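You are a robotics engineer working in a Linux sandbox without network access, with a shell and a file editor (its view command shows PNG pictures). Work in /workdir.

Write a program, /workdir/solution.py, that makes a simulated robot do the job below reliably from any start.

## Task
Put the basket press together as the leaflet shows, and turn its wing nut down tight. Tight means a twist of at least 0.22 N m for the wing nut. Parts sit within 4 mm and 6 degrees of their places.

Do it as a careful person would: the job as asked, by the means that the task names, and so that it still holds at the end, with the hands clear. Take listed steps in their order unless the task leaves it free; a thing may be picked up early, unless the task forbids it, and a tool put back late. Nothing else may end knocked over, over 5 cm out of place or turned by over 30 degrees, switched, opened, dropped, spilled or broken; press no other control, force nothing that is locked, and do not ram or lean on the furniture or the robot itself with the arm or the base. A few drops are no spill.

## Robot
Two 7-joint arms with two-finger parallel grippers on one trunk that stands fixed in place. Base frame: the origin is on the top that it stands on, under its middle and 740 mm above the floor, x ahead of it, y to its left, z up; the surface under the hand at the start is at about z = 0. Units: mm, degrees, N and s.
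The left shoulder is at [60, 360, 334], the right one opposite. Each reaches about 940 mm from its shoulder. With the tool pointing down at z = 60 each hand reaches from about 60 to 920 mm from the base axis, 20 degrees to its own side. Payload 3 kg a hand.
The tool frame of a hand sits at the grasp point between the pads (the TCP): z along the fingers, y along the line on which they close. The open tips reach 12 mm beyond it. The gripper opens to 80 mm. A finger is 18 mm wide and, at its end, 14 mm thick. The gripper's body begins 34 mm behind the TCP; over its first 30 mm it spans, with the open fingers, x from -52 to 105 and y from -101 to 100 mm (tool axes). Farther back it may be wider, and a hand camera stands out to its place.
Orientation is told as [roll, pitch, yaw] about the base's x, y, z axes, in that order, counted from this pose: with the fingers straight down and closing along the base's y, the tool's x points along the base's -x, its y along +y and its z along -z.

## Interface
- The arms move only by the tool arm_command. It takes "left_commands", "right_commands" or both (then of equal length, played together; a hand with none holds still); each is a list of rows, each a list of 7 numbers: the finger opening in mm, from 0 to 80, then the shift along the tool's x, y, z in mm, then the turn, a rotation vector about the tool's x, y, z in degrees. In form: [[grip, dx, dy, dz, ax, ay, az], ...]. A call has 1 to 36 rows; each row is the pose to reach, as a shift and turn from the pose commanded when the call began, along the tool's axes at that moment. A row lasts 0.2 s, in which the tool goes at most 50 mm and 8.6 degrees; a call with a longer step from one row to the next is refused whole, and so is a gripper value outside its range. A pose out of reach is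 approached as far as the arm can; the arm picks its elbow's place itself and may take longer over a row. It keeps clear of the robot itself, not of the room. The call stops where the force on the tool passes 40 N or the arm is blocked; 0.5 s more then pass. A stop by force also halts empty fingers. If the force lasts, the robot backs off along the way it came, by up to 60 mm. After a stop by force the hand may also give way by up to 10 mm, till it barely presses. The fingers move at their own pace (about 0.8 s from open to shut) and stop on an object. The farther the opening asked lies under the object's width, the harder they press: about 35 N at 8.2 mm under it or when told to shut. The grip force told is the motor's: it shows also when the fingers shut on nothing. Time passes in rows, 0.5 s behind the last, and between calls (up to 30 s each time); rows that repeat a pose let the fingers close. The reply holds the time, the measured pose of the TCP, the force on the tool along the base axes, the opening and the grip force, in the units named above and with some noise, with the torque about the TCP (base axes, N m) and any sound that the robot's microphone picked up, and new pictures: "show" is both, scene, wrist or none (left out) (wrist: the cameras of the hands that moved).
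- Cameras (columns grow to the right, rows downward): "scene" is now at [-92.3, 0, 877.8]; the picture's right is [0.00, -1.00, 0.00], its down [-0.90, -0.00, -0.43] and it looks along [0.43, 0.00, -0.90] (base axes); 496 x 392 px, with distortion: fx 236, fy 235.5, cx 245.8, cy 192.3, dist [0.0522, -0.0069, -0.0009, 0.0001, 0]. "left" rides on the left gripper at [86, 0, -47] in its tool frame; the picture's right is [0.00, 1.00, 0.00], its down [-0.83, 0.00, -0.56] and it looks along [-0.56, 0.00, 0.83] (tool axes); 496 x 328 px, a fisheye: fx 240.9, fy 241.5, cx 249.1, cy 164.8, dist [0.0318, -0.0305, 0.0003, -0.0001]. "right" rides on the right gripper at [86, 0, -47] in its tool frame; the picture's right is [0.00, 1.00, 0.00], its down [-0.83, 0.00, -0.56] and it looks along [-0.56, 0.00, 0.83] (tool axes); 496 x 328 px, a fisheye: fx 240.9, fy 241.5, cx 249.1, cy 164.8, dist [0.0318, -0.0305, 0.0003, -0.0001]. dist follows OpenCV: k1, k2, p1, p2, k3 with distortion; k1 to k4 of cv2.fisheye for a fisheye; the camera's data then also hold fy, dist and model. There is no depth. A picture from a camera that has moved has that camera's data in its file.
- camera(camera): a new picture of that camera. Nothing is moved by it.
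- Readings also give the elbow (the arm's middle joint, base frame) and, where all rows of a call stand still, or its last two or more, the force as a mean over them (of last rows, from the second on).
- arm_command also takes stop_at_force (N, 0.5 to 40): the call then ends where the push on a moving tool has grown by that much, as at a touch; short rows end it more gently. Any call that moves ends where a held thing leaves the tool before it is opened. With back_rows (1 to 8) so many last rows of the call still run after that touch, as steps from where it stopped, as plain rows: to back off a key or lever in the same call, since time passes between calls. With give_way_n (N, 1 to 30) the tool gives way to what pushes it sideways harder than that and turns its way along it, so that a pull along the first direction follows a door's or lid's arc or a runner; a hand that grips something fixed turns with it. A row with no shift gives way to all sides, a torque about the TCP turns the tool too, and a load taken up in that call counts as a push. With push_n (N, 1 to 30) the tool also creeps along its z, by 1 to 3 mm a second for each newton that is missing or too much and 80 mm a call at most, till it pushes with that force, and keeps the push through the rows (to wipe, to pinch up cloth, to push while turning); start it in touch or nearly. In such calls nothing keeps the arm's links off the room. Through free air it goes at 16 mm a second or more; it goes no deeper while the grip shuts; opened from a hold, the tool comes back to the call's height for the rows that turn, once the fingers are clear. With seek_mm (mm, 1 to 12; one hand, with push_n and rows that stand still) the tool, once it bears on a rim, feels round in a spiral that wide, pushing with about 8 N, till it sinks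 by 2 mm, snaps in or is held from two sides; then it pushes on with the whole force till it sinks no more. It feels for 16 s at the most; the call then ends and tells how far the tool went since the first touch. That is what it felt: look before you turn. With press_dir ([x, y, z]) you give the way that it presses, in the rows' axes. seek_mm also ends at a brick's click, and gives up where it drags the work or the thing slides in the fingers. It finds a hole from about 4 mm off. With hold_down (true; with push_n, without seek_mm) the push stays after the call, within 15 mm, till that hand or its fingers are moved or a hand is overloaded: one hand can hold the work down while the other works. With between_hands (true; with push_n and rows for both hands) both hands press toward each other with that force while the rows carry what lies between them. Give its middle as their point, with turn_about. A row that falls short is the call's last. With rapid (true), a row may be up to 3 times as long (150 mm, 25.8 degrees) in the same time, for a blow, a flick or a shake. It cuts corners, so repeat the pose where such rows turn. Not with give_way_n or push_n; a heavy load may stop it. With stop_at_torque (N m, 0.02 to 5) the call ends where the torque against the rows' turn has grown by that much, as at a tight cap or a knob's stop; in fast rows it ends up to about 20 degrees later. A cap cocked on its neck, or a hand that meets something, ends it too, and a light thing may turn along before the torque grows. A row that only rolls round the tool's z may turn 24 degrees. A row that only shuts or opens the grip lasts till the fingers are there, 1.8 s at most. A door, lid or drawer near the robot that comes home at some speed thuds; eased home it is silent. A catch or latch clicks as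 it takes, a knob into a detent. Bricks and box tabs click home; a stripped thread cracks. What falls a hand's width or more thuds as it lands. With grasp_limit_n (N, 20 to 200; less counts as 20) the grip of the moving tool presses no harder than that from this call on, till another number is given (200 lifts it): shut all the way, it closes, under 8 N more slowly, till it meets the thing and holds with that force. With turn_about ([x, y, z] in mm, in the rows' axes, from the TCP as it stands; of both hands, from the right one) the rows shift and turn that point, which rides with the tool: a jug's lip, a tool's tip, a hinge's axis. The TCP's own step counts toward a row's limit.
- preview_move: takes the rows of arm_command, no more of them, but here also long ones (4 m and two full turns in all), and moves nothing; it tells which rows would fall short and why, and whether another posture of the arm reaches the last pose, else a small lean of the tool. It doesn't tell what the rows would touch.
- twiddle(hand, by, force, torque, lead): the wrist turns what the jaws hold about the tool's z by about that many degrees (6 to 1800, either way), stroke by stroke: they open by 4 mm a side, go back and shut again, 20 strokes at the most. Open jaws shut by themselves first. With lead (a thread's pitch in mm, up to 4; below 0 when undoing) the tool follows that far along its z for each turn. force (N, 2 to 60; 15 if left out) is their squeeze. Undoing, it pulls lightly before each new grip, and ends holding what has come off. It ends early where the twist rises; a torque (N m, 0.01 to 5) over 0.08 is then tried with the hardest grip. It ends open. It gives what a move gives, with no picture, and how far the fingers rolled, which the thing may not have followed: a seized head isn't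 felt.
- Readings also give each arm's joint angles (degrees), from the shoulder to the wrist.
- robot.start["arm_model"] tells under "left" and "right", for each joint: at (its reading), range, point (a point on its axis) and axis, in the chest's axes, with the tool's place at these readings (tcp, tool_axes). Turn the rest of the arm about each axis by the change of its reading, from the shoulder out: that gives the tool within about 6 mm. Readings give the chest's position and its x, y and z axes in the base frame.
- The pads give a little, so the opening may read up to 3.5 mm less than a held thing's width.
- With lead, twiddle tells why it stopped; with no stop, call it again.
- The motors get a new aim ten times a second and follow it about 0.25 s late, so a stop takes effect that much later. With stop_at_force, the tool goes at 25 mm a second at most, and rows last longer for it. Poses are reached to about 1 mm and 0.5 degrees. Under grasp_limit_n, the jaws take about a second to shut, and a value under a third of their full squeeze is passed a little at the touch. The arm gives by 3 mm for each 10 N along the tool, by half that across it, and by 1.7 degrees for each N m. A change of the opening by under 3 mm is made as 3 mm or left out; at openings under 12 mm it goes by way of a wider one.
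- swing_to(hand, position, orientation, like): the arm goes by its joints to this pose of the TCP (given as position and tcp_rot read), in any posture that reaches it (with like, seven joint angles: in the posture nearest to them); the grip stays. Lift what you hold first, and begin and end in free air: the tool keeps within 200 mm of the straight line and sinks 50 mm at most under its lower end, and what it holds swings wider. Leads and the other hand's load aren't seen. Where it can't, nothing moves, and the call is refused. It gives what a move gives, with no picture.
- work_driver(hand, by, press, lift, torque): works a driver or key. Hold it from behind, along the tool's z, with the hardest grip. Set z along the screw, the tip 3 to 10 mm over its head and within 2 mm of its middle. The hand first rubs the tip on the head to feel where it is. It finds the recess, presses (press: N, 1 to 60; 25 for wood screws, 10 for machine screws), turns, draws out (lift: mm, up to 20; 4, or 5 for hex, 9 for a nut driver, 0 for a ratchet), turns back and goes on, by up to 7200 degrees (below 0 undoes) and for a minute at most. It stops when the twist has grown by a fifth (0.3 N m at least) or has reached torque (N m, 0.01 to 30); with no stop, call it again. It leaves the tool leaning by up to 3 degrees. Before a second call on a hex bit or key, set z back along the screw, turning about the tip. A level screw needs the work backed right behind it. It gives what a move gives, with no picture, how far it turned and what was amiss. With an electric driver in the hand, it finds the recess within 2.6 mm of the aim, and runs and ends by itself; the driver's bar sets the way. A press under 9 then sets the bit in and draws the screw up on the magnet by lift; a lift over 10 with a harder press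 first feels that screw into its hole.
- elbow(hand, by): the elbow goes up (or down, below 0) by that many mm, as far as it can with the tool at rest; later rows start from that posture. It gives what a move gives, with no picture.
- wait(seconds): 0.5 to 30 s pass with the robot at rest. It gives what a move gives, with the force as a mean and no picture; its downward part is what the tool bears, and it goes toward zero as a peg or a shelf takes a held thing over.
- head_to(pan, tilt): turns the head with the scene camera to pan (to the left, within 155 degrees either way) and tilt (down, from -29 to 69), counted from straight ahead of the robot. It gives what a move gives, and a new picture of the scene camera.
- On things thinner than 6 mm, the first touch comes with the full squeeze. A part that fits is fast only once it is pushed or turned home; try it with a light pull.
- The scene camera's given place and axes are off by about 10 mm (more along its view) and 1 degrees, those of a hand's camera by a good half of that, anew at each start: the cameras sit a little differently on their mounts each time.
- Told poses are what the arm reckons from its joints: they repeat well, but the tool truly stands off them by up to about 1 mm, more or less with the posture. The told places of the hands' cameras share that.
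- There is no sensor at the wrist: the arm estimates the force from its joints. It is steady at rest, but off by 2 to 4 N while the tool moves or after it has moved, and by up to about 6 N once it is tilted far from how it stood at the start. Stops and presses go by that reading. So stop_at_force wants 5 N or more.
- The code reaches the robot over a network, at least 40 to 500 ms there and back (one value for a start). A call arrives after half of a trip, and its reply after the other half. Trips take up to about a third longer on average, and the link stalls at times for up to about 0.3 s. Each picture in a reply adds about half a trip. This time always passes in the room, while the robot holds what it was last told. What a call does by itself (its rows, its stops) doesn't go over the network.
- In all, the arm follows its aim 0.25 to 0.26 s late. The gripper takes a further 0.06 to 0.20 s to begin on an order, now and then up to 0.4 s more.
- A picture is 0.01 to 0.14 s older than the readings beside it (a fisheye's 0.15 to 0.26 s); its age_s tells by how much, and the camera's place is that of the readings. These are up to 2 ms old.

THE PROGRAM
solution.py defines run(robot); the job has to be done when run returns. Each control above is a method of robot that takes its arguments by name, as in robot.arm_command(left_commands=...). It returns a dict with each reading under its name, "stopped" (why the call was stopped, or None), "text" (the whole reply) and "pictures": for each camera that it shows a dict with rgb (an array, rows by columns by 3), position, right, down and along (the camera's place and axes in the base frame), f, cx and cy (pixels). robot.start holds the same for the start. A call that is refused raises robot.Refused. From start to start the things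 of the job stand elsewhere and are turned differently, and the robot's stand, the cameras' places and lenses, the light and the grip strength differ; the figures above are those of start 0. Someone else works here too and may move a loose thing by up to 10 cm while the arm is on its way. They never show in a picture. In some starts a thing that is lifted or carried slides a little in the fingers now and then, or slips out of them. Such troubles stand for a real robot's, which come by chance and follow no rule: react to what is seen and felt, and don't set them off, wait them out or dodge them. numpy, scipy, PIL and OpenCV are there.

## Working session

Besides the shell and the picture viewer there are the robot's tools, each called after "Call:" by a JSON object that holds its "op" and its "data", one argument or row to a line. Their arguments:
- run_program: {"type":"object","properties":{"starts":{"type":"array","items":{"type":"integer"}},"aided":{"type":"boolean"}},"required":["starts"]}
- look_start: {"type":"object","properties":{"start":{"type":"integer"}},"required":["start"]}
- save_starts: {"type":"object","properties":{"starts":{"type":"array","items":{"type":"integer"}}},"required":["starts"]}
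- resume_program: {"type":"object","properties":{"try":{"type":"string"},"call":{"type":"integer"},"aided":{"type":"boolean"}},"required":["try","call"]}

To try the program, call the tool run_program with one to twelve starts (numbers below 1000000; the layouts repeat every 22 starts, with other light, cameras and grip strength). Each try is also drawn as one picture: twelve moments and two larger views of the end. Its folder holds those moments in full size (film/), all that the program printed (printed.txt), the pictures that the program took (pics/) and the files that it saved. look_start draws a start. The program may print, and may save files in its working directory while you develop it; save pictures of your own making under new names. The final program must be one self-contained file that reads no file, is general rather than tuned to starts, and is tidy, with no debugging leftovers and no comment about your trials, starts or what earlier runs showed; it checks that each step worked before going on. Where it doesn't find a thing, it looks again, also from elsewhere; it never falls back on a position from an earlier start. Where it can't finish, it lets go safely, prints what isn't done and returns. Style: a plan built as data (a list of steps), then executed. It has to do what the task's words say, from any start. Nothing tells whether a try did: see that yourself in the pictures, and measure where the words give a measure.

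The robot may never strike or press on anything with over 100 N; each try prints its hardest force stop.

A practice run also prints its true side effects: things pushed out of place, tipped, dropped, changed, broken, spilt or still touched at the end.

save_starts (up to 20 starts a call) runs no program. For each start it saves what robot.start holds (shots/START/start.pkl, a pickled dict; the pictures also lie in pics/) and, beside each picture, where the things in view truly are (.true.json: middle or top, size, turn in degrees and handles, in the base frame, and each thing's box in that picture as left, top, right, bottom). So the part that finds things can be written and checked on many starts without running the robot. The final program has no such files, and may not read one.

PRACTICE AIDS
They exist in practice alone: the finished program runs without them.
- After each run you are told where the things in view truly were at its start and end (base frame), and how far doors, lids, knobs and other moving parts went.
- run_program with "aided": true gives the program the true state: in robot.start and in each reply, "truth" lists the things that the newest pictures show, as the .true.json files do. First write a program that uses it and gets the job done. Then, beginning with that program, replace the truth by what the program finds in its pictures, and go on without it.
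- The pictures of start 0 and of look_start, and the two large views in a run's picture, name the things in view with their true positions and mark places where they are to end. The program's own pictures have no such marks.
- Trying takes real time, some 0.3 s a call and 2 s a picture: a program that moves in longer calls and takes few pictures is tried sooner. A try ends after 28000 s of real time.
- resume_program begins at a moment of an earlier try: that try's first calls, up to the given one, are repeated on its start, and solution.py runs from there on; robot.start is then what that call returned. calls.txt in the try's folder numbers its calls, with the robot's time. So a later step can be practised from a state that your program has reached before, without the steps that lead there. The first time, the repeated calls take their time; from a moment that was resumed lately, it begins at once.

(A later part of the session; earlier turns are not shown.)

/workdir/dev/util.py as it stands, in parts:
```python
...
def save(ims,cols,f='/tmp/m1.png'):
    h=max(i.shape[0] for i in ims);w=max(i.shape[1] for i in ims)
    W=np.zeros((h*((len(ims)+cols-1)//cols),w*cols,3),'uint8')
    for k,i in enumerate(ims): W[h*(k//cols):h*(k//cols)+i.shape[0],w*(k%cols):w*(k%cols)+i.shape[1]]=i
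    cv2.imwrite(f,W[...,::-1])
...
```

View /workdir/runs/036_start103/film.png

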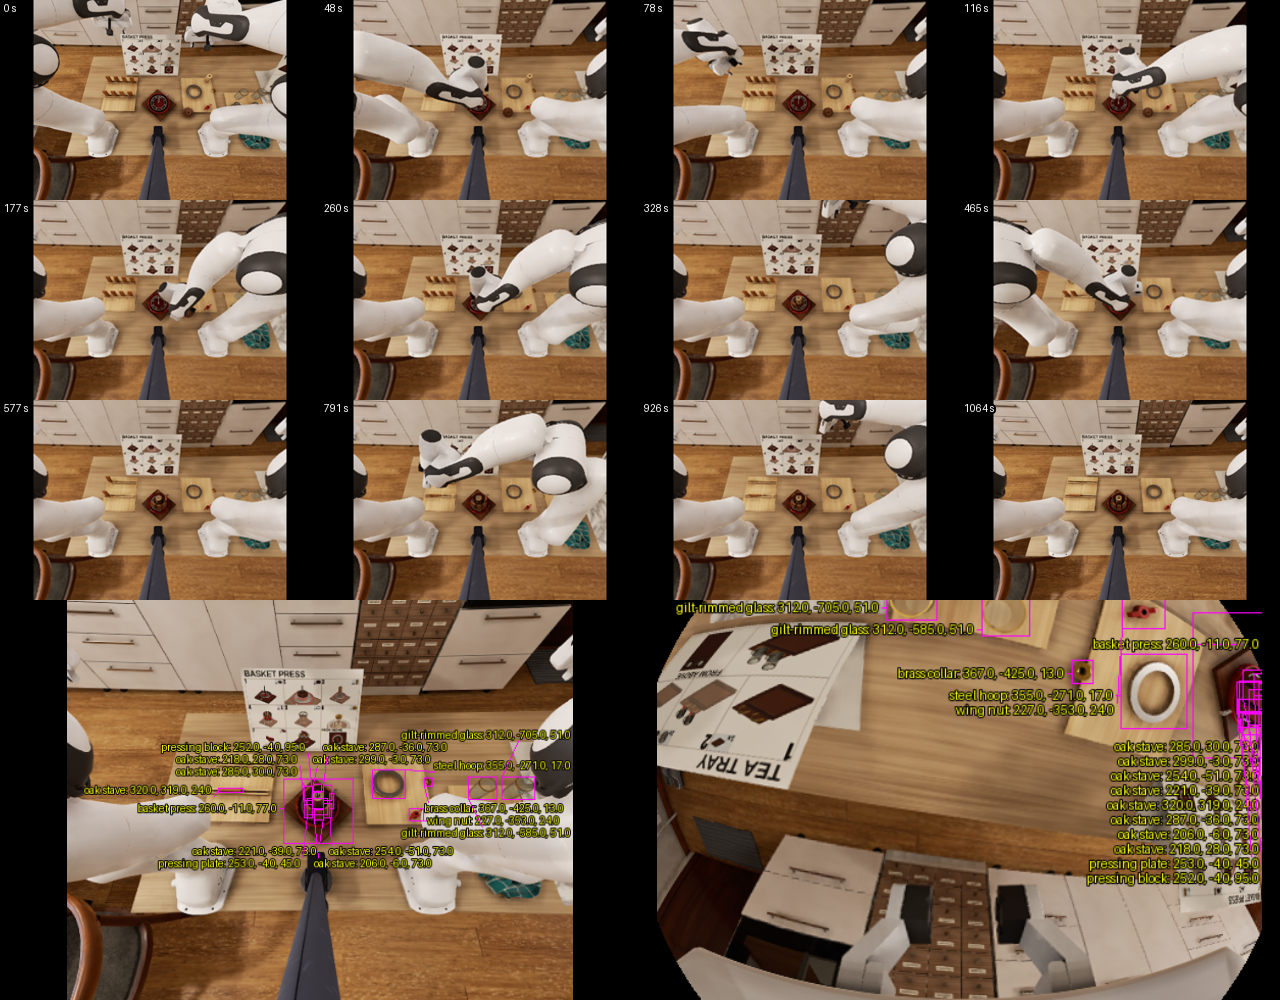

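```bash
cd /workdir && cat src/55_job.py
```

```text
# ---------------------------------------------------------------- the job

TWIST_STOP, TWIST_WANTED = 0.45, 0.4  # with room for the noise of the torque reading


class Job(Scout):
    """Handles the parts."""

    def __init__(self, robot):
        super().__init__(robot)
        self.carried, self.put_off, self.failed, self.misses = None, Counter(), [], 0

    def holds(self, carry):
        return -5 < self.opening(carry.hand) - carry.grip.width < 3

    def take(self, carry):
        self.carried, name, hand, grip = carry, carry.name, carry.hand, carry.grip
        shape, pose = self.things[name]
        tool = pose @ carry.taken @ grip.pose
        self.move(hand, grip=grip.opening, rest=0)
        self.go(hand, tool @ shift(z=-STAND_OFF), tool, lifted(tool))
        pose, score = follow(shape, pose, (4, 4, 2, 1.5, 1.5, 3), [self.look(hand)], self.others(name),
                             shift(*pose[:3, 3]))
        if score < 0.35:
            raise Trouble(f"the {name} is no longer where it was")
        self.set_part(name, pose)
        pose = self.things[name].pose
        tool = pose @ carry.taken @ grip.pose
        self.glide(hand, tool @ shift(z=-35))
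        if self.feel(hand, tool, pace=3, force=8) < 4:
            self.move(hand, grip=0, rest=4)
        if not self.holds(carry):
            self.failed.append(carry)
            self.misses += 1
            self.withdraw(hand, grip.opening)
            raise Trouble(f"the fingers do not get hold of the {name}")
        tool = self.tool(hand)
        if shape is STAVE and abs(pose[2, 2]) > 0.9:
            # A wiggle keeps the light rack from coming up with the stave.
            self.run_through(hand, [shift(z=0.55 * k) @ tool @ shift(y=1.0 - k // 2 % 2 * 2) for k in range(1, 35)])
        if self.feel(hand, shift(z=30) @ tool if self.on_press(pose) else lifted(tool), pace=5, force=14) > 8:
            self.withdraw(hand, grip.opening)
            raise Trouble(f"the {name} is stuck")
        self.held[hand] = Thing(shape, inverse(tool) @ pose @ carry.taken)
        del self.things[name]
        self.check_hold(carry)

    def check_hold(self, carry):
        """Makes sure that the hand still holds its part, and sees how. Returns the view."""
        if not self.holds(carry):
            raise Trouble(f"the {carry.name} has slipped")
        view, (shape, pose) = self.look(carry.hand), self.held[carry.hand]
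        pose, _ = follow(shape, view.tool @ pose, (2.5, 1, 3, 1.5, 6, 1.5), [view], self.others(), view.tool)
        self.held[carry.hand] = Thing(shape, inverse(view.tool) @ pose)
        return view

    def bring(self, carry, target, entry):
        """Brings the held part over its target, in a posture from which it can be lowered to there."""
        tool = target @ carry.grip.pose
        above = shift(z=entry + HOVER) @ tool
        rise = min(entry, least_rise(self.others(), tool, carry.grip, entry))
        self.go(carry.hand, self.in_free_air(carry.hand, above), above, shift(z=rise) @ tool)

    def let_go(self, carry):
        if not self.holds(carry):
            raise Trouble(f"the {carry.name} has slipped")
        self.move(carry.hand, grip=loose_of(carry.grip), rest=3)
        self.held.clear()

    def withdraw(self, hand, opening):
        self.move(hand, grip=opening)
        self.glide(hand, self.tool(hand) @ shift(z=-STAND_OFF), pace=8)

    def set_down(self, carry):
        hand = carry.hand
        self.bring(carry, carry.target, 0)
        self.check_hold(carry)
        shape, in_hand = self.held[hand]
        tool = carry.target @ inverse(in_hand)
        self.glide(hand, shift(z=8) @ tool, pace=10)
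        self.move(hand, shift(z=-3) @ tool, pace=0.8, stop_at_force=6)
        self.let_go(carry)
        self.things[carry.name] = Thing(shape, carry.target)
        self.withdraw(hand, carry.grip.opening)

    def drag(self, name):
        """Slides a part that the fingers cannot get round into the open. Tells whether there is a way to."""
        plan = plan_drag(self, name)
        if plan is None:
            return False
        (hand, start, end), (shape, pose) = plan, self.things[name]
        way = end @ inverse(start)
        self.move(hand, grip=0, rest=0)
        self.go(hand, shift(z=25) @ start, start, end)
        self.feel(hand, shift(z=-12) @ start, force=6)
        self.move(hand, rest=8, push_n=7, press_dir=(-start[2, :3]).tolist())
        self.move(hand, way @ self.tool(hand), pace=3, stop_at_force=18)
        self.glide(hand, shift(z=35) @ self.tool(hand), pace=6)
        self.things[name] = Thing(shape, way @ pose)
        self.failed, self.misses = [], 0
        return True

    def sees_press(self, carry):
        """Looks at the held part and past it. Tells whether the press is seen where it is thought to be."""
        view = self.check_hold(carry)
        shape, pose = self.held[carry.hand]
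        pose, score = track(PRESS, level(self.press), (1.5, 1.5, 1, 0.15, 0.15, 0.5), [view],
                            self.others("press") + [(shape, view.tool @ pose)], 2)
        if score > SURE:
            self.set_press(pose)
        return score > SURE

    def aim(self, carry, seat):
        """Holds the part just over the way into a seat. Returns the tool's pose with the part in that seat."""
        hand, above = carry.hand, shift(z=part_of(carry.name).entry + HOVER)
        before = self.held[hand]
        self.glide(hand, above @ self.press @ seat @ inverse(before.pose), pace=12)
        self.sees_press(carry)
        if norm(six_of(inverse(before.pose) @ self.held[hand].pose)) > 2.5:
            # So near the press the part is half hidden: a slide counts only if it is seen from higher up too.
            self.held[hand] = before
            self.glide(hand, self.in_free_air(hand, self.tool(hand)), pace=12)
            self.check_hold(carry)
        tool = self.press @ seat @ inverse(self.held[hand].pose)
        self.glide(hand, above @ tool, pace=12)
        return tool

    def insert(self, carry):
        hand, part, seat = carry.hand, part_of(carry.name), inverse(self.press) @ carry.target
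        self.bring(carry, self.press @ seat, part.entry)
        if not self.sees_press(carry):
            self.measure_press(hand)
            self.bring(carry, self.press @ seat, part.entry)
            self.sees_press(carry)
        for dx, dy in ((0, 0), (0, 0), (2.5, 0), (-2.5, 0), (0, 2), (0, -2)):
            tool = self.aim(carry, seat @ shift(dx, dy))
            rise = min(least_rise(self.others(), tool, carry.grip, part.entry), part.entry - 4)
            inside = max(rise, part.entry - 10)
            if self.feel(hand, shift(z=inside) @ tool, pace=1.5) < 2.5:
                break
            self.glide(hand, self.in_free_air(hand, self.tool(hand)), pace=8)
            self.sees_press(carry)
        else:
            raise Trouble(f"the {carry.name} does not go in")
        if rise < inside:
            self.feel(hand, shift(z=rise + 1) @ tool, pace=4)
        self.let_go(carry)
        self.set_fitted(carry.name, seat)

    def push_home(self, name, hand):
        """Pushes a part down with the fingertips, and feels by that whether it sits at the right height."""
        shape, pose = self.things[name]
        seat = self.fitted.pop(name)
        top = placed(seat, shape.surface)[:, 2].max()
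        tool = frame((*pose[:2, 3], 0), self.tool(hand)[:3, :3])
        tool[2, 3] = top - placed(tool, grid([-9, 9], [0], [12]))[:, 2].min()
        above = shift(z=SPINDLE_TOP + 8 - top if shape is HOOP else 8) @ tool
        self.glide(hand, shift(z=above[2, 3] - self.tool(hand)[2, 3]) @ self.tool(hand), pace=8)
        self.move(hand, above, grip=part_of(name).push, rest=4)
        for force in (10, 22):
            excess = self.feel(hand, shift(z=-8) @ tool, pace=1.2, force=force) - 8
            if excess < 1.5:
                break
        self.glide(hand, above, pace=8)
        self.glide(hand, above @ shift(z=-STAND_OFF))
        if abs(excess) > 2.5:
            raise Trouble(f"the top of the {name} is felt {excess:.0f} mm off its place")
        self.set_fitted(name, seat)

    def varied(self, usable):
        """The grips, with those that have missed the part, or led to trouble more than once, ranked lower."""
        counts = [sum(carry.grip.pose is grip.pose for carry in self.failed) for grip in usable]
        return [grip._replace(cost=grip.cost + 3 * max(0, count - 1)) for grip, count in zip(usable, counts)]

    def plan_fit(self, name):
        part, seats = part_of(name), self.free_seats(name)
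        seats = [seats[self.setbacks % len(seats)]] if part.shape is STAVE else seats
        targets = [self.press @ seat @ twin for seat in seats for twin in part.twins]
        return plan_carry(self, name, part, self.varied(part.grips), targets, part.entry)

    def plan_shift(self, name):
        part = part_of(name)
        for targets in resting_places(self, name, self.things[name]):
            carry = plan_carry(self, name, part, self.varied(part.grips + part.pinches), targets, 0)
            if carry:
                return carry
        return None

    def on_press(self, pose):
        return norm((pose - self.press)[:2, 3]) < 100

    def seat_reached(self, name):
        """The seat in which a loose part happens to sit already, or None."""
        if not self.on_press(self.things[name].pose):
            return None
        self.measure_press(hand_for(self.press[:3, 3]))
        pose = inverse(self.press) @ self.things[name].pose
        seat = min(ON_THREAD if name == "nut" else self.free_seats(name), key=lambda seat: norm((pose - seat)[:3, 3]))
        return seat if norm((pose - seat)[:3, 3]) < 3 and abs(pose[2, 2]) > 0.995 else None

    def fit(self, name, look_first=True):
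        """Puts a part in its seat; one that cannot be held for that as it lies is stood up elsewhere first."""
        for _ in range(8):
            if look_first:
                self.locate(name)
            seat = self.seat_reached(name)
            if seat is not None:
                return self.set_fitted(name, seat)
            if self.misses > 1 and self.drag(name):
                continue
            carry = self.plan_fit(name)
            if carry:
                self.take(carry)
                self.insert(carry)
                if part_of(name).push is None:
                    return self.withdraw(carry.hand, carry.grip.opening)
                return self.push_home(name, carry.hand)
            carry, look_first = self.plan_shift(name), True
            if carry:
                self.take(carry)
                self.set_down(carry)
            elif not self.drag(name):
                self.put_off[name] += 1
                raise Trouble(f"there is no way to take the {name}")
        raise Trouble(f"the {name} cannot be held so as to fit it")

    def fit_stave(self):
        """Fits one more stave: first one that lies on the press, then the standing ones, then the rest."""
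        def rank(name):
            pose = self.things[name].pose if name in self.things else None
            if pose is None:
                return self.put_off[name], 0 if name in self.last_seen else 3
            return self.put_off[name], 0 if self.on_press(pose) else 1 if tilt_of(pose) < 15 else 2
        name = min((name for name in STAVES if name not in self.fitted), key=rank)
        self.fit(name, look_first=self.setbacks > 0 or rank(name)[1] != 1)

    def nudge_hoop(self, way):
        plan = plan_nudge(self, way)
        if plan is None:
            raise NoWay("no hand reaches the hoop's wall")
        hand, start, end = plan
        self.move(hand, grip=0, rest=0)
        self.go(hand, shift(z=25) @ start, start, end)
        if self.feel(hand, start, force=6) < 2:
            self.move(hand, end, pace=0.6, stop_at_force=8)
            self.glide(hand, start, pace=3)
        self.glide(hand, shift(z=25) @ start, pace=8)

    def centre_hoop(self):
        """Nudges the hoop, which has play on the staves, till it is seen to lie about the spindle."""
        for _ in range(4):
            if "hoop" not in self.fitted:
                self.fit("hoop")
            views = self.measure_press(hand_for(self.press[:3, 3]))
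            seat = self.things["hoop"].pose
            pose, score = track(HOOP, seat, (3, 3, 0.5, 0.5, 0.5, 0.1), views, self.others("hoop"))
            way = (seat - pose)[:2, 3]
            if score < SURE:
                del self.fitted["hoop"]
            elif norm(way) < 2.2 + 0.15 * self.setbacks:
                return
            else:
                self.things["hoop"] = Thing(HOOP, pose)
                self.nudge_hoop(way)
        raise Trouble("the hoop stays off the middle")

    def sight_nut(self, hand):
        """Sees how high the nut is on the spindle and how its wings stand."""
        view, seat = self.look(hand), self.fitted.pop("nut")
        found = [track(NUT, self.press @ seat @ way, (0.7, 0.7, 2, 1, 1, 8), [view], self.others("nut"), 2)
                 for way in spun(20, whole=180)]
        pose = inverse(self.press) @ surest("nut on the spindle", sorted(found, key=lambda pair: -pair[1]))
        self.set_fitted("nut", frame((0, 0, pose[2, 3]), level(pose)[:3, :3]))
        return self.things["nut"].pose

    def screw(self, hand, by, pace, **options):
        """Turns the tool about its own axis, following the thread. Tells why it stopped short, if it did."""
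        angles = np.linspace(0, by, min(34, math.ceil(abs(by) / pace)) + 1)[1:]
        return self.run_through(hand, [self.tool(hand) @ shift(z=angle * PITCH / 360) @ turn(z=angle)
                                       for angle in [*angles, by, by]], **options)

    def twist_held(self, hand):
        """Turns a little further and lets go. Returns the twist that the nut has stood."""
        self.screw(hand, 4, 2)
        loaded = self.reply[hand + "_ft_torque"][2]
        self.move(hand, grip=72, rest=2)
        return loaded - self.reply[hand + "_ft_torque"][2]

    def turn_down(self, hand="right"):
        """Turns the nut by its hub in half turns, till it stands the twist wanted down on the collar."""
        if "nut" not in self.fitted:
            self.fit("nut")
        self.measure_press(hand)
        over = [self.things["nut"].pose @ way @ shift(z=STAND_OFF) @ FINGERS_DOWN for way in spun(30)]
        middle = min(over, key=lambda pose: self.choose_posture(hand, [pose])[1])
        self.go(hand, middle, middle @ shift(z=STAND_OFF))
        self.sight_nut(hand)
        self.feel(hand, middle @ shift(z=STAND_OFF - 3), pace=4)
        middle, tight = middle @ turn(z=EASY_POSTURE[6] - self.posture(hand)[6]), 0
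        for _ in range(30):
            nut = self.sight_nut(hand)
            to_go = self.fitted["nut"][2, 3] - NUT_TIGHT_Z
            middle[:3, 3] = (nut @ shift(z=3))[:3, 3]
            wings = inverse(middle) @ nut
            start = (math.degrees(math.atan2(wings[1, 0], wings[0, 0])) + 120) % 180 - 120
            now = six_of(inverse(middle) @ self.tool(hand))[5]
            self.run_through(hand, [middle @ turn(z=angle) for angle in np.linspace(now, start, 14)])
            self.move(hand, middle @ turn(z=start), grip=0, rest=4)
            if self.screw(hand, 110 - start, 5, stop_at_torque=TWIST_STOP, **({"push_n": 5} if to_go > 6.5 else {})):
                twist = self.twist_held(hand)
                tight += (twist > TWIST_WANTED) + (twist > 1.5 * TWIST_WANTED)
            else:
                self.move(hand, grip=72, rest=0)
            if tight >= 2:
                break
        to_go = (inverse(self.press) @ self.sight_nut(hand))[2, 3] - NUT_TIGHT_Z
        self.withdraw(hand, 72)
        if tight < 2 or to_go > 3:
            raise Trouble(f"the nut is not tight on the collar, {to_go:.0f} mm above it")

    def free_hands(self):
        """Puts down a part that is still held, or notes where it was lost."""
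        if not self.held:
            return
        carry = self.carried
        hand, (shape, in_hand) = carry.hand, self.held[carry.hand]
        places = resting_places(self, carry.name, Thing(shape, self.tool(hand) @ in_hand)) if self.holds(carry) else []
        for targets in places:
            target = easiest(self, hand, ways_to_put(self.others(), shape, targets, carry.grip, 0), 30)[1]
            if target is not None and self.held and self.holds(carry):
                with suppress(Trouble):
                    self.set_down(carry._replace(target=target))
        if self.held:
            if self.holds(carry):
                height = placed(self.tool(hand) @ in_hand, shape.surface)[:, 2].min()
                self.feel(hand, shift(z=-height) @ self.tool(hand), pace=5, force=6)
            self.held.clear()
            self.last_seen[carry.name] = self.tool(hand)[:2, 3]
            self.move(hand, grip=loose_of(carry.grip), rest=3)

    def carry_out(self, step):
        """Does a step of the plan, over again if it goes wrong. Tells whether it is done."""
        self.failed, self.misses = [], 0
        for self.setbacks in range(ATTEMPTS):
            self.carried = None
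            try:
                step.action(self, *step.arguments)
                return True
            except (Trouble, self.robot.Refused) as trouble:
                print(f"Trouble when trying to {step.words}: {trouble}")
                self.failed += [self.carried] if self.carried else []
                self.free_hands()
        return False

    def stand_clear(self):
        for hand in OTHER:
            with suppress(Trouble, self.robot.Refused):
                self.park(hand)
```

```bash
cd /workdir && python3 -c "
from PIL import Image
import glob
names=['482_left','485_left','489_left','495_right','518_left','521_left','524_left','529_left','552_right']
W,H=496,328
m=Image.new('RGB',(W*3,H*3))
for i,n in enumerate(names):
    m.paste(Image.open(f'runs/036_start103/pics/{n}.png'),((i%3)*W,(i//3)*H))
m.save('/tmp/m1.png')
"; ls runs/036_start103/pics | grep png | tr '\n' ' '
```

```text
000_left.png 000_right.png 000_scene.png 003_left.png 006_left.png 012_right.png 015_right.png 022_left.png 024_left.png 028_left.png 032_left.png 035_left.png 037_left.png 040_left.png 042_left.png 045_left.png 047_left.png 051_left.png 054_left.png 060_right.png 062_right.png 066_right.png 070_right.png 073_right.png 075_right.png 077_right.png 079_right.png 082_right.png 084_right.png 087_right.png 089_right.png 092_right.png 098_right.png 104_right.png 106_right.png 121_right.png 125_right.png 132_right.png 138_right.png 140_right.png 142_right.png 160_left.png 167_left.png 170_left.png 172_left.png 189_right.png 196_right.png 200_right.png 202_right.png 217_right.png 224_right.png 229_right.png 231_right.png 246_left.png 253_left.png 256_left.png 258_left.png 275_right.png 282_right.png 288_right.png 290_right.png 305_left.png 312_left.png 315_left.png 317_left.png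 334_right.png 348_left.png 351_left.png 354_left.png 356_left.png 361_left.png 366_left.png 372_right.png 378_left.png 380_left.png 383_left.png 386_left.png 392_left.png 396_left.png 398_left.png 411_left.png 414_left.png 422_right.png 427_left.png 430_left.png 433_left.png 440_right.png 445_left.png 448_left.png 451_left.png 457_right.png 463_left.png 466_left.png 469_left.png 476_right.png 482_left.png 485_left.png 489_left.png 495_right.png 500_left.png 503_left.png 506_left.png 512_right.png 518_left.png 521_left.png 524_left.png 529_left.png 538_left.png 541_left.png 545_left.png 552_right.png 558_left.png 561_left.png 564_left.png 570_right.png 576_left.png 579_left.png 582_left.png 588_right.png 
```

View /tmp/m1.png

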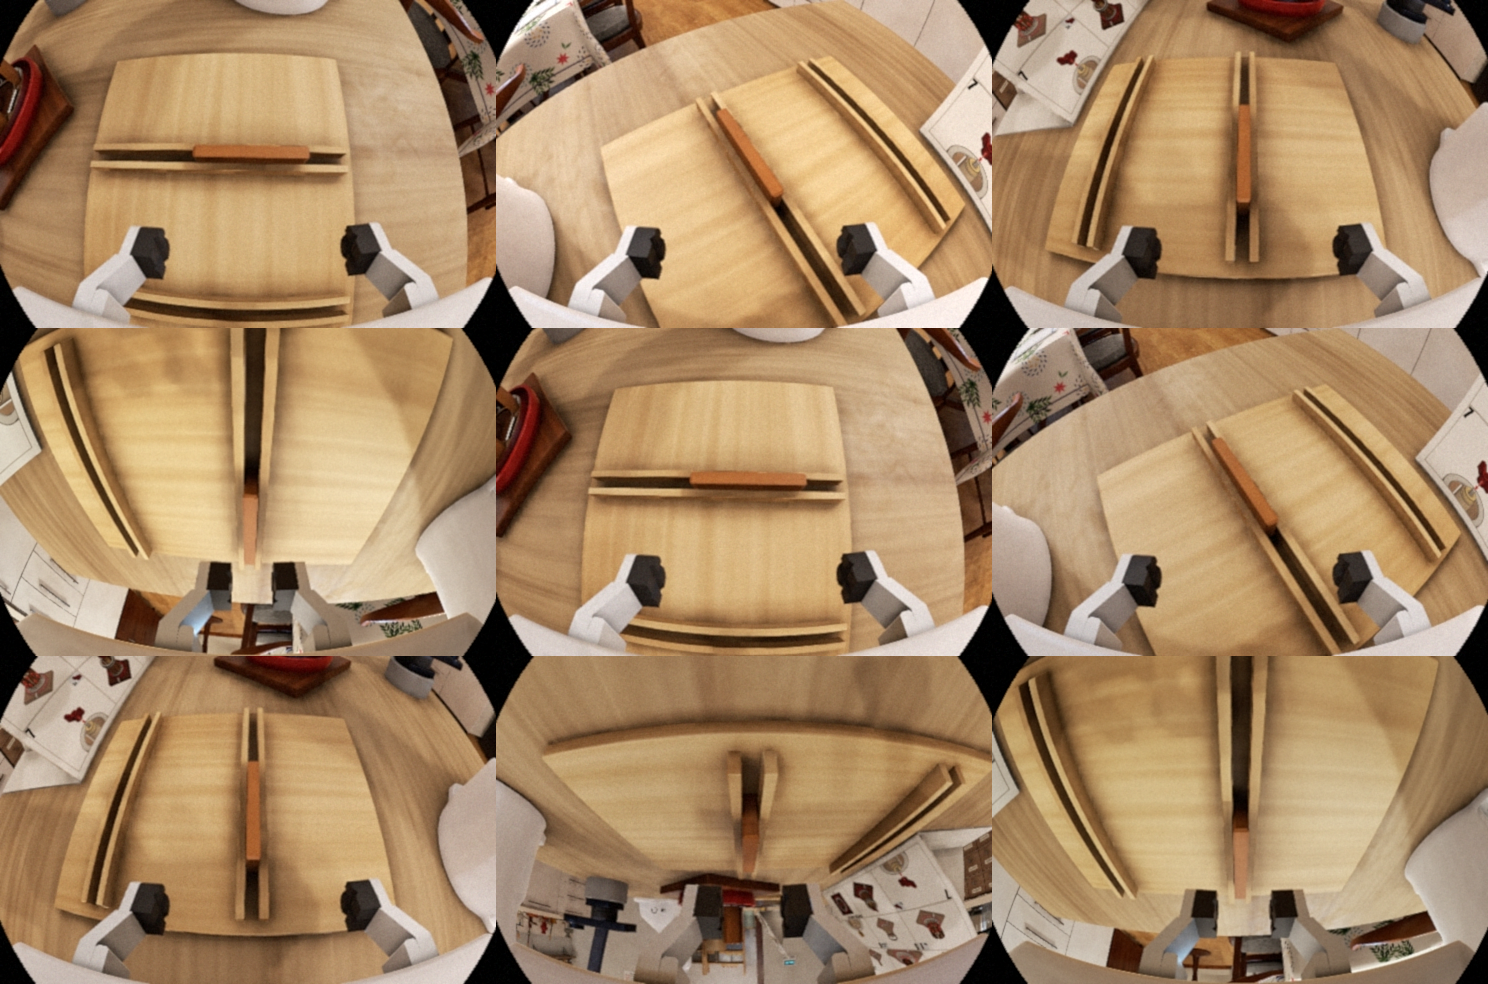

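```bash
cd /workdir && cat src/30_vision.py
```

```text
# ---------------------------------------------------------------- seeing

SIGHT_STEPS = np.r_[1, 2, 3.5, np.arange(5, 60, 2.5), np.arange(60, 200, 5.0)]
WOOD_RATIOS = np.float32([0.25, 0.38])  # log(red / green) and log(green / blue)


def sample(image, pixels, method=cv2.INTER_LINEAR):
    """The image's values at a two-dimensional array of pixel positions."""
    return cv2.remap(image, pixels.astype(np.float32), None, method)


def all_round(support, pixels):
    """The mean support of an outline's samples, in which its weakest quarter counts most."""
    way = pixels - pixels.mean(0)
    quarters = np.array_split(np.argsort(np.arctan2(way[:, 1], way[:, 0])), min(4, len(way)))
    return 0.6 * support.mean(0) + 0.4 * np.min([support[quarter].mean(0) for quarter in quarters], axis=0)


class View:
    """A picture from a hand's fisheye camera, with the poses of that camera (eye) and of the tool."""

    def __init__(self, picture, tool, mount, opening):
        self.lens, self.rgb, self.opening = picture, picture["rgb"], opening
        self.tool, self.eye, self.own = tool, tool @ mount, [(fingers(opening), tool)]
        self.smooth = cv2.GaussianBlur(self.rgb.astype(np.float32), (0, 0), 0.7)
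        rows, columns = np.indices(self.rgb.shape[:2])
        self.valid = np.hypot(columns - picture["cx"], rows - picture["cy"]) < 1.08 * picture["f"]
        self.valid[:3] = self.valid[-3:] = self.valid[:, :3] = self.valid[:, -3:] = False
        # Edge strength (0 to 1) and twice the edge's direction, as a vector for each pixel.
        level = np.log(self.smooth + 25)
        gx, gy = (cv2.Scharr(level, cv2.CV_32F, *order) / 32 for order in ((1, 0), (0, 1)))
        field = np.dstack([(gx * gx - gy * gy).sum(2), 2 * (gx * gy).sum(2)])
        self.field = field * (self.valid / ((gx * gx + gy * gy).sum(2) + 0.04 ** 2))[..., None]
        # Hue and saturation, freed of the camera's colour cast by way of the wood that fills most of any picture.
        ratios = -np.diff(np.log(self.smooth + 8), axis=2)
        wood = self.valid & (norm(ratios - WOOD_RATIOS) < 0.2)
        ratios += WOOD_RATIOS - np.median(np.vstack([ratios[wood], WOOD_RATIOS]), axis=0)
        self.hue, self.saturation = np.degrees(np.arctan2(ratios[..., 1], ratios[..., 0])), norm(ratios)

    def tinted(self, tint):
        """1 where the picture has this tint, 0 elsewhere. In deep shadow the hue tells little."""
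        low, high, pale, deep = tint or (-999, 999, -9, 9)
        slack = (32 - self.smooth[..., 1]).clip(0)
        inside = np.minimum((np.minimum(self.hue - low, high - self.hue) + slack) / 4,
                            np.minimum(self.saturation - pale, deep - self.saturation) / 0.1)
        return (0.5 + inside).clip(0, 1) * self.valid

    def project(self, points, eye=None):
        eye = self.eye if eye is None else eye
        local = (points - eye[:3, 3]) @ eye[:3, :3]
        off_axis, k = np.hypot(local[..., 0], local[..., 1]) + 1e-9, self.lens["dist"]
        t = np.arctan2(off_axis, local[..., 2]).clip(max=1.5)
        bend = np.polyval([k[3], k[2], k[1], k[0], 1], t * t)
        scale = (t * bend / off_axis)[..., None] * (self.lens["f"], self.lens["fy"])
        return local[..., :2] * scale + (self.lens["cx"], self.lens["cy"])

    def shows(self, points):
        u, v = np.rint(self.project(points)).astype(int).T
        return self.valid[v.clip(0, self.valid.shape[0] - 1), u.clip(0, self.valid.shape[1] - 1)]

    def hidden(self, points, things):
        way = self.eye[:3, 3] - points
        steps = np.minimum(SIGHT_STEPS, norm(way)[:, None])
        sight = points[:, None] + unit(way)[:, None] * steps[..., None]
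        return distance_to(things, sight, 1.0).min(1) < -0.15

    def in_sight(self, points, others=()):
        return self.shows(points) & ~self.hidden(points, list(others) + self.own)

    def edges_of(self, shape, pose, others=()):
        """The shape's edge samples that this view shows, and how many it would show with nothing in the way."""
        edges = shape.outline(placed(inverse(pose), [self.eye[:3, 3]])[0])
        edges = edges[~self.hidden(placed(pose, edges[:, :3]), [(shape, pose)])]
        edges = edges[np.unique(self.project(placed(pose, edges[:, :3])) // 2, axis=0, return_index=True)[1]]
        return edges[self.in_sight(placed(pose, edges[:, :3]), others)], len(edges)

    def draw(self, edges, poses):
        """Where edge samples fall in the picture, and their normals there."""
        pixels = self.project(placed(poses, edges[:, :3]))
        along = unit(self.project(placed(poses, edges[:, :3] + 0.2 * edges[:, 3:])) - pixels)
        return pixels, along[..., ::-1] * (-1, 1)

    def support(self, edges, poses, blur=0.0):
        """For each pose, how well the picture shows an edge of the right direction at each sample."""
        pixels, normals = self.draw(edges, poses)
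        seen = sample(cv2.GaussianBlur(self.field, (0, 0), blur) if blur else self.field, pixels)
        nx, ny = normals[..., 0], normals[..., 1]
        return seen[..., 0] * (nx * nx - ny * ny) + seen[..., 1] * 2 * nx * ny

    def match(self, edges, pose, reach):
        """Pairs edge samples with the picture's edges: the points, the edges' pixels, normals and weights."""
        pixels, normals = self.draw(edges, pose)
        offsets = np.arange(-reach - 1, reach + 1.01, 0.25)
        across = sample(self.smooth, pixels[:, None] + normals[:, None] * offsets[:, None], cv2.INTER_CUBIC)
        slope = norm(across[:, 4:] - across[:, :-4]) / (across.mean((1, 2)) + 25)[:, None]
        before, here, after, offsets = slope[:, :-2], slope[:, 1:-1], slope[:, 2:], offsets[3:-3]
        strength = here ** 2 / (here ** 2 + 0.06 ** 2) * ((here >= before) & (here > after))
        best = np.arange(len(edges)), (strength * np.sqrt(here) * np.exp(-(offsets / reach) ** 2)).argmax(1)
        fine = (after - before)[best] / (2 * (2 * here - before - after)[best] + 1e-6)
        found = pixels + normals * (offsets[best[1]] + 0.25 * fine.clip(-1, 1))[:, None]
        return edges[:, :3], found, normals, strength[best]

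    def misfit(self, match, pose, eye=None):
        points, found, normals, _ = match
        return ((self.project(placed(pose, points), eye) - found) * normals).sum(1)


def least_misfit(misfit, weights, values, spread, tolerance):
    """Robust Gauss-Newton steps on values that are expected within spread of zero."""
    for _ in range(3):
        errors = misfit(values)
        slopes = np.stack([misfit(values + 0.01 * step) - errors for step in np.eye(len(values))], axis=1) / 0.01
        weighted = slopes.T * (weights / (1 + (errors / tolerance) ** 2))
        values = values - np.linalg.solve(weighted @ slopes + np.diag(spread ** -2.0),
                                          weighted @ errors + values / spread ** 2)
    return values


def edges_in(shape, pose, views, others):
    """The views that show the shape with the edges that they show, and the count to measure support by."""
    seen = [(view, *view.edges_of(shape, pose, others)) for view in views]
    count = max(sum(len(edges) for _, edges, _ in seen), 0.4 * max(whole for _, _, whole in seen))
    return [(view, edges) for view, edges, _ in seen if len(edges)], count


def tint_share(shape, poses, views, others):
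    """For each of some poses near the first, the share of the shape that has its tint in the views."""
    total, count = np.zeros(len(poses)), 1e-9
    for view in views:
        core = shape.core[view.in_sight(placed(poses[0], shape.core), others)]
        if len(core):
            total += sample(view.tinted(shape.tint), view.project(placed(poses, core))).sum(1)
            count += len(core)
    return total / count


def likeness(shape, pose, views, others=()):
    """Near 1 where the views show the shape at this pose, near 0 where they don't."""
    seen, count = edges_in(shape, pose, views, others)
    support = sum(len(edges) * all_round(view.support(edges, pose[None])[0], view.draw(edges, pose)[0])
                  for view, edges in seen) / count
    return float(support * min(1, tint_share(shape, pose[None], views, others)[0] / 0.6))


def track(shape, guess, spread, views, others=(), rounds=4, pivot=None):
    """The shape's pose and likeness, within about spread (shift and turn, in a pivot's or its own axes) of a guess."""
    spread, six, random = np.asarray(spread, float), np.zeros(6), np.random.default_rng(0)
    pivot = guess if pivot is None else pivot
    offset = inverse(pivot) @ guess

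    def pose_at(values):
        return pivot @ step_of(values) @ offset
    for k in range(rounds):
        trials = six + np.r_[np.zeros((1, 6)), random.normal(size=(400, 6))] * spread * 0.6 ** k
        poses = pose_at(trials)
        seen, count = edges_in(shape, poses[0], views, others)
        support = sum(view.support(edges, poses, 2.0 * 0.6 ** k).sum(1) for view, edges in seen) / count
        support += 0.5 * tint_share(shape, poses, views, others)
        six = trials[np.argmax(support - 0.001 * ((trials / spread) ** 2).sum(1))]
    seen, _ = edges_in(shape, pose_at(six), views, others)
    for reach in (3, 2, 1.5) if seen else ():
        matches = [(view, view.match(edges, pose_at(six), reach)) for view, edges in seen]
        six = least_misfit(lambda values: np.concatenate([v.misfit(match, pose_at(values)) for v, match in matches]),
                           np.concatenate([match[3] for _, match in matches]), six, spread, reach / 3)
    return pose_at(six), likeness(shape, pose_at(six), views, others)


def follow(shape, guess, spread, views, others=(), pivot=None):
    """As track, for a thing that has most likely stayed put: a shift, and then a turn, must match clearly better."""
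    best = track(shape, guess, np.minimum(spread, 0.5), views, others, 0, pivot)
    for share in ((1, 1, 1, 0.1, 0.1, 0.1), 1):
        pose, score = track(shape, guess, np.multiply(spread, share), views, others, 4, pivot)
        if score > best[1] + 0.1:
            best = pose, score
    return best


class Chart:
    """A view's edge field as a camera at the same place would have it when looking straight down."""

    SIZE, FOCUS = 900, 250.0

    def __init__(self, view, shape):
        self.view, self.shape, self.eye = view, shape, view.eye[:3, 3]
        slopes = (np.indices((self.SIZE, self.SIZE)) - self.SIZE / 2) / self.FOCUS
        pixels = view.project(self.eye + 300 * np.dstack([slopes[0], slopes[1], -np.ones_like(slopes[0])]))
        field = sample(cv2.GaussianBlur(view.field, (0, 0), 1.0), pixels).view(np.complex64)[..., 0]
        normal = np.sqrt(field)
        gx, gy = (step[..., 0] * normal.real + step[..., 1] * normal.imag for step in np.gradient(pixels, axis=(0, 1)))
        self.field = ((gx + 1j * gy) ** 2 / (gx * gx + gy * gy + 1e-12) * abs(field)).astype(np.complex64)
        self.field[[0, -1]] = self.field[:, [0, -1]] = 0
        self.tinted = sample(view.tinted(shape.tint), pixels)

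    def values(self, image, points, xs, ys):
        """The image's values at each point (given from the eye), for each shift of a grid."""
        i, j = (np.rint((points[:, [k]] + places) * self.FOCUS / -points[:, 2:] + self.SIZE / 2)
                .astype(int).clip(0, self.SIZE - 1) for k, places in enumerate((xs, ys)))
        return image[i[:, :, None], j[:, None, :]]

    def support(self, rest, xs, ys):
        """The support for the shape in a resting pose at each place of a small grid, and this view's weight."""
        rest, xs, ys = shift(xs.mean(), ys.mean()) @ rest, xs - xs.mean(), ys - ys.mean()
        edges, whole = self.view.edges_of(self.shape, rest)
        if len(edges) < 0.3 * whole:
            return 0.0, 0.0
        weight, edges = len(edges) / whole, edges[::1 + len(edges) // 70]
        points, tangents = placed(rest, edges[:, :3]) - self.eye, edges[:, 3:] @ rest[:3, :3].T
        along = unit(tangents[:, :2] - points[:, :2] * (tangents[:, 2:] / points[:, 2:]))
        facing = (-(along[:, 0] - 1j * along[:, 1]) ** 2).astype(np.complex64)
        # Less the mean direction, so that wood grain supports nothing.
        support = ((facing - facing.mean())[:, None, None] * self.values(self.field, points, xs, ys)).real
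        support = all_round(support, points[:, :2] / points[:, 2:])
        tint = self.values(self.tinted, placed(rest, self.shape.core) - self.eye, xs, ys).mean(0)
        return (support + 0.3) * tint - 0.3, weight


def overlaps(shape, pose, others):
    core = placed(pose, shape.core)
    return (distance_to(others, core, 5.0) < -0.5).mean() > 0.1 or placed(pose, shape.surface)[:, 2].min() < -6


def best_views(views, point, count=4):
    """The views that show a point from nearest."""
    showing = [view for view in views if view.shows(np.array([point]))[0]]
    return sorted(showing or views, key=lambda view: norm(view.eye[:3, 3] - point))[:count]


def search(shape, rests, area, views, others, count, crowd, pitch=3.0):
    """The likeliest poses of a shape that lies in one of the resting poses in the area; crowd at most on one spot."""
    def strips(start, end):
        return np.array_split(np.arange(start, end, pitch), math.ceil((end - start - 1) / (30 * pitch)))
    charts, found = {view: Chart(view, shape) for view in views}, []
    for xs in strips(*area[:2]):
        for ys in strips(*area[2:]):
            near = best_views(views, (xs.mean(), ys.mean(), 20))
            for rest in rests:
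                votes = [charts[view].support(rest, xs, ys) for view in near]
                weight = sum(w for _, w in votes)
                if weight:
                    score = sum(support * w for support, w in votes) / (weight + 0.5)
                    peaks = (score == cv2.dilate(score, np.ones((9, 9)))) & (score > max(-0.12, score.max() - 0.15))
                    found += [(score[i, j], shift(xs[i], ys[j]) @ rest) for i, j in np.argwhere(peaks)]
    best = []
    for _, pose in sorted(found, key=lambda item: -item[0]):
        if sum(norm(pose[:3, 3] - other[:3, 3]) < 25 for other in best) < crowd and not overlaps(shape, pose, others):
            best.append(pose)
        if len(best) == count:
            break
    return best


def sightings(shape, rests, play, area, views, others=(), count=6, crowd=2, guesses=()):
    """Where the shape may be in the area, as pairs of a pose and its likeness, the likeliest first."""
    guesses = [*guesses, *search(shape, rests, area, views, others, count, crowd)]
    tracked = [track(shape, guess, play, best_views(views, guess[:3, 3]), others) for guess in guesses]
    found = []
    for pose, score in sorted(tracked, key=lambda pair: -pair[1]):
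        if not overlaps(shape, pose, [*others, *((shape, other) for other, _ in found)]):
            found.append((pose, score))
    return found


def fit_mount(mount, views, press=None):
    """The camera's true pose on its hand, from the fingers and, if given, the press in its views."""
    spread = np.array([5, 5, 5, 0.6, 0.6, 0.6, 5, 5, 3, 0.1, 0.1, 3])
    values = np.zeros(12)
    for reach in (5, 4, 3, 2, 1.5):
        matches = []
        for view in views:
            view.eye = view.tool @ mount @ step_of(values[:6])
            matches.append((view, view.match(view.own[0][0].edges, view.tool, reach), view.tool))
            if press is not None:
                pose = press @ step_of(values[6:])
                matches.append((view, view.match(view.edges_of(PRESS, pose)[0][::2], pose, reach), None))

        def misfit(trial):
            camera = mount @ step_of(trial[:6])
            return np.concatenate([view.misfit(match, press @ step_of(trial[6:]) if pose is None else pose,
                                               view.tool @ camera) for view, match, pose in matches])
        values = least_misfit(misfit, np.concatenate([m[3] for _, m, _ in matches]), values, spread, reach / 3)
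    mount = mount @ step_of(values[:6])
    for view in views:
        view.eye = view.tool @ mount
    return mount


def mount_from_fingers(mount, views):
    """The camera's pose on its hand, searched for by where the pads stand in its views."""
    for view in views:
        view.eye = view.tool @ mount
    steps = np.arange(-18, 18.1, 1.2)
    shifts = step_of(np.c_[grid(steps, steps, steps), np.zeros((len(steps) ** 3, 3))])
    support = sum(view.support(view.own[0][0].edges, view.tool @ shifts, 1.0).sum(1) for view in views)
    return fit_mount(inverse(shifts[support.argmax()]) @ mount, views)
```

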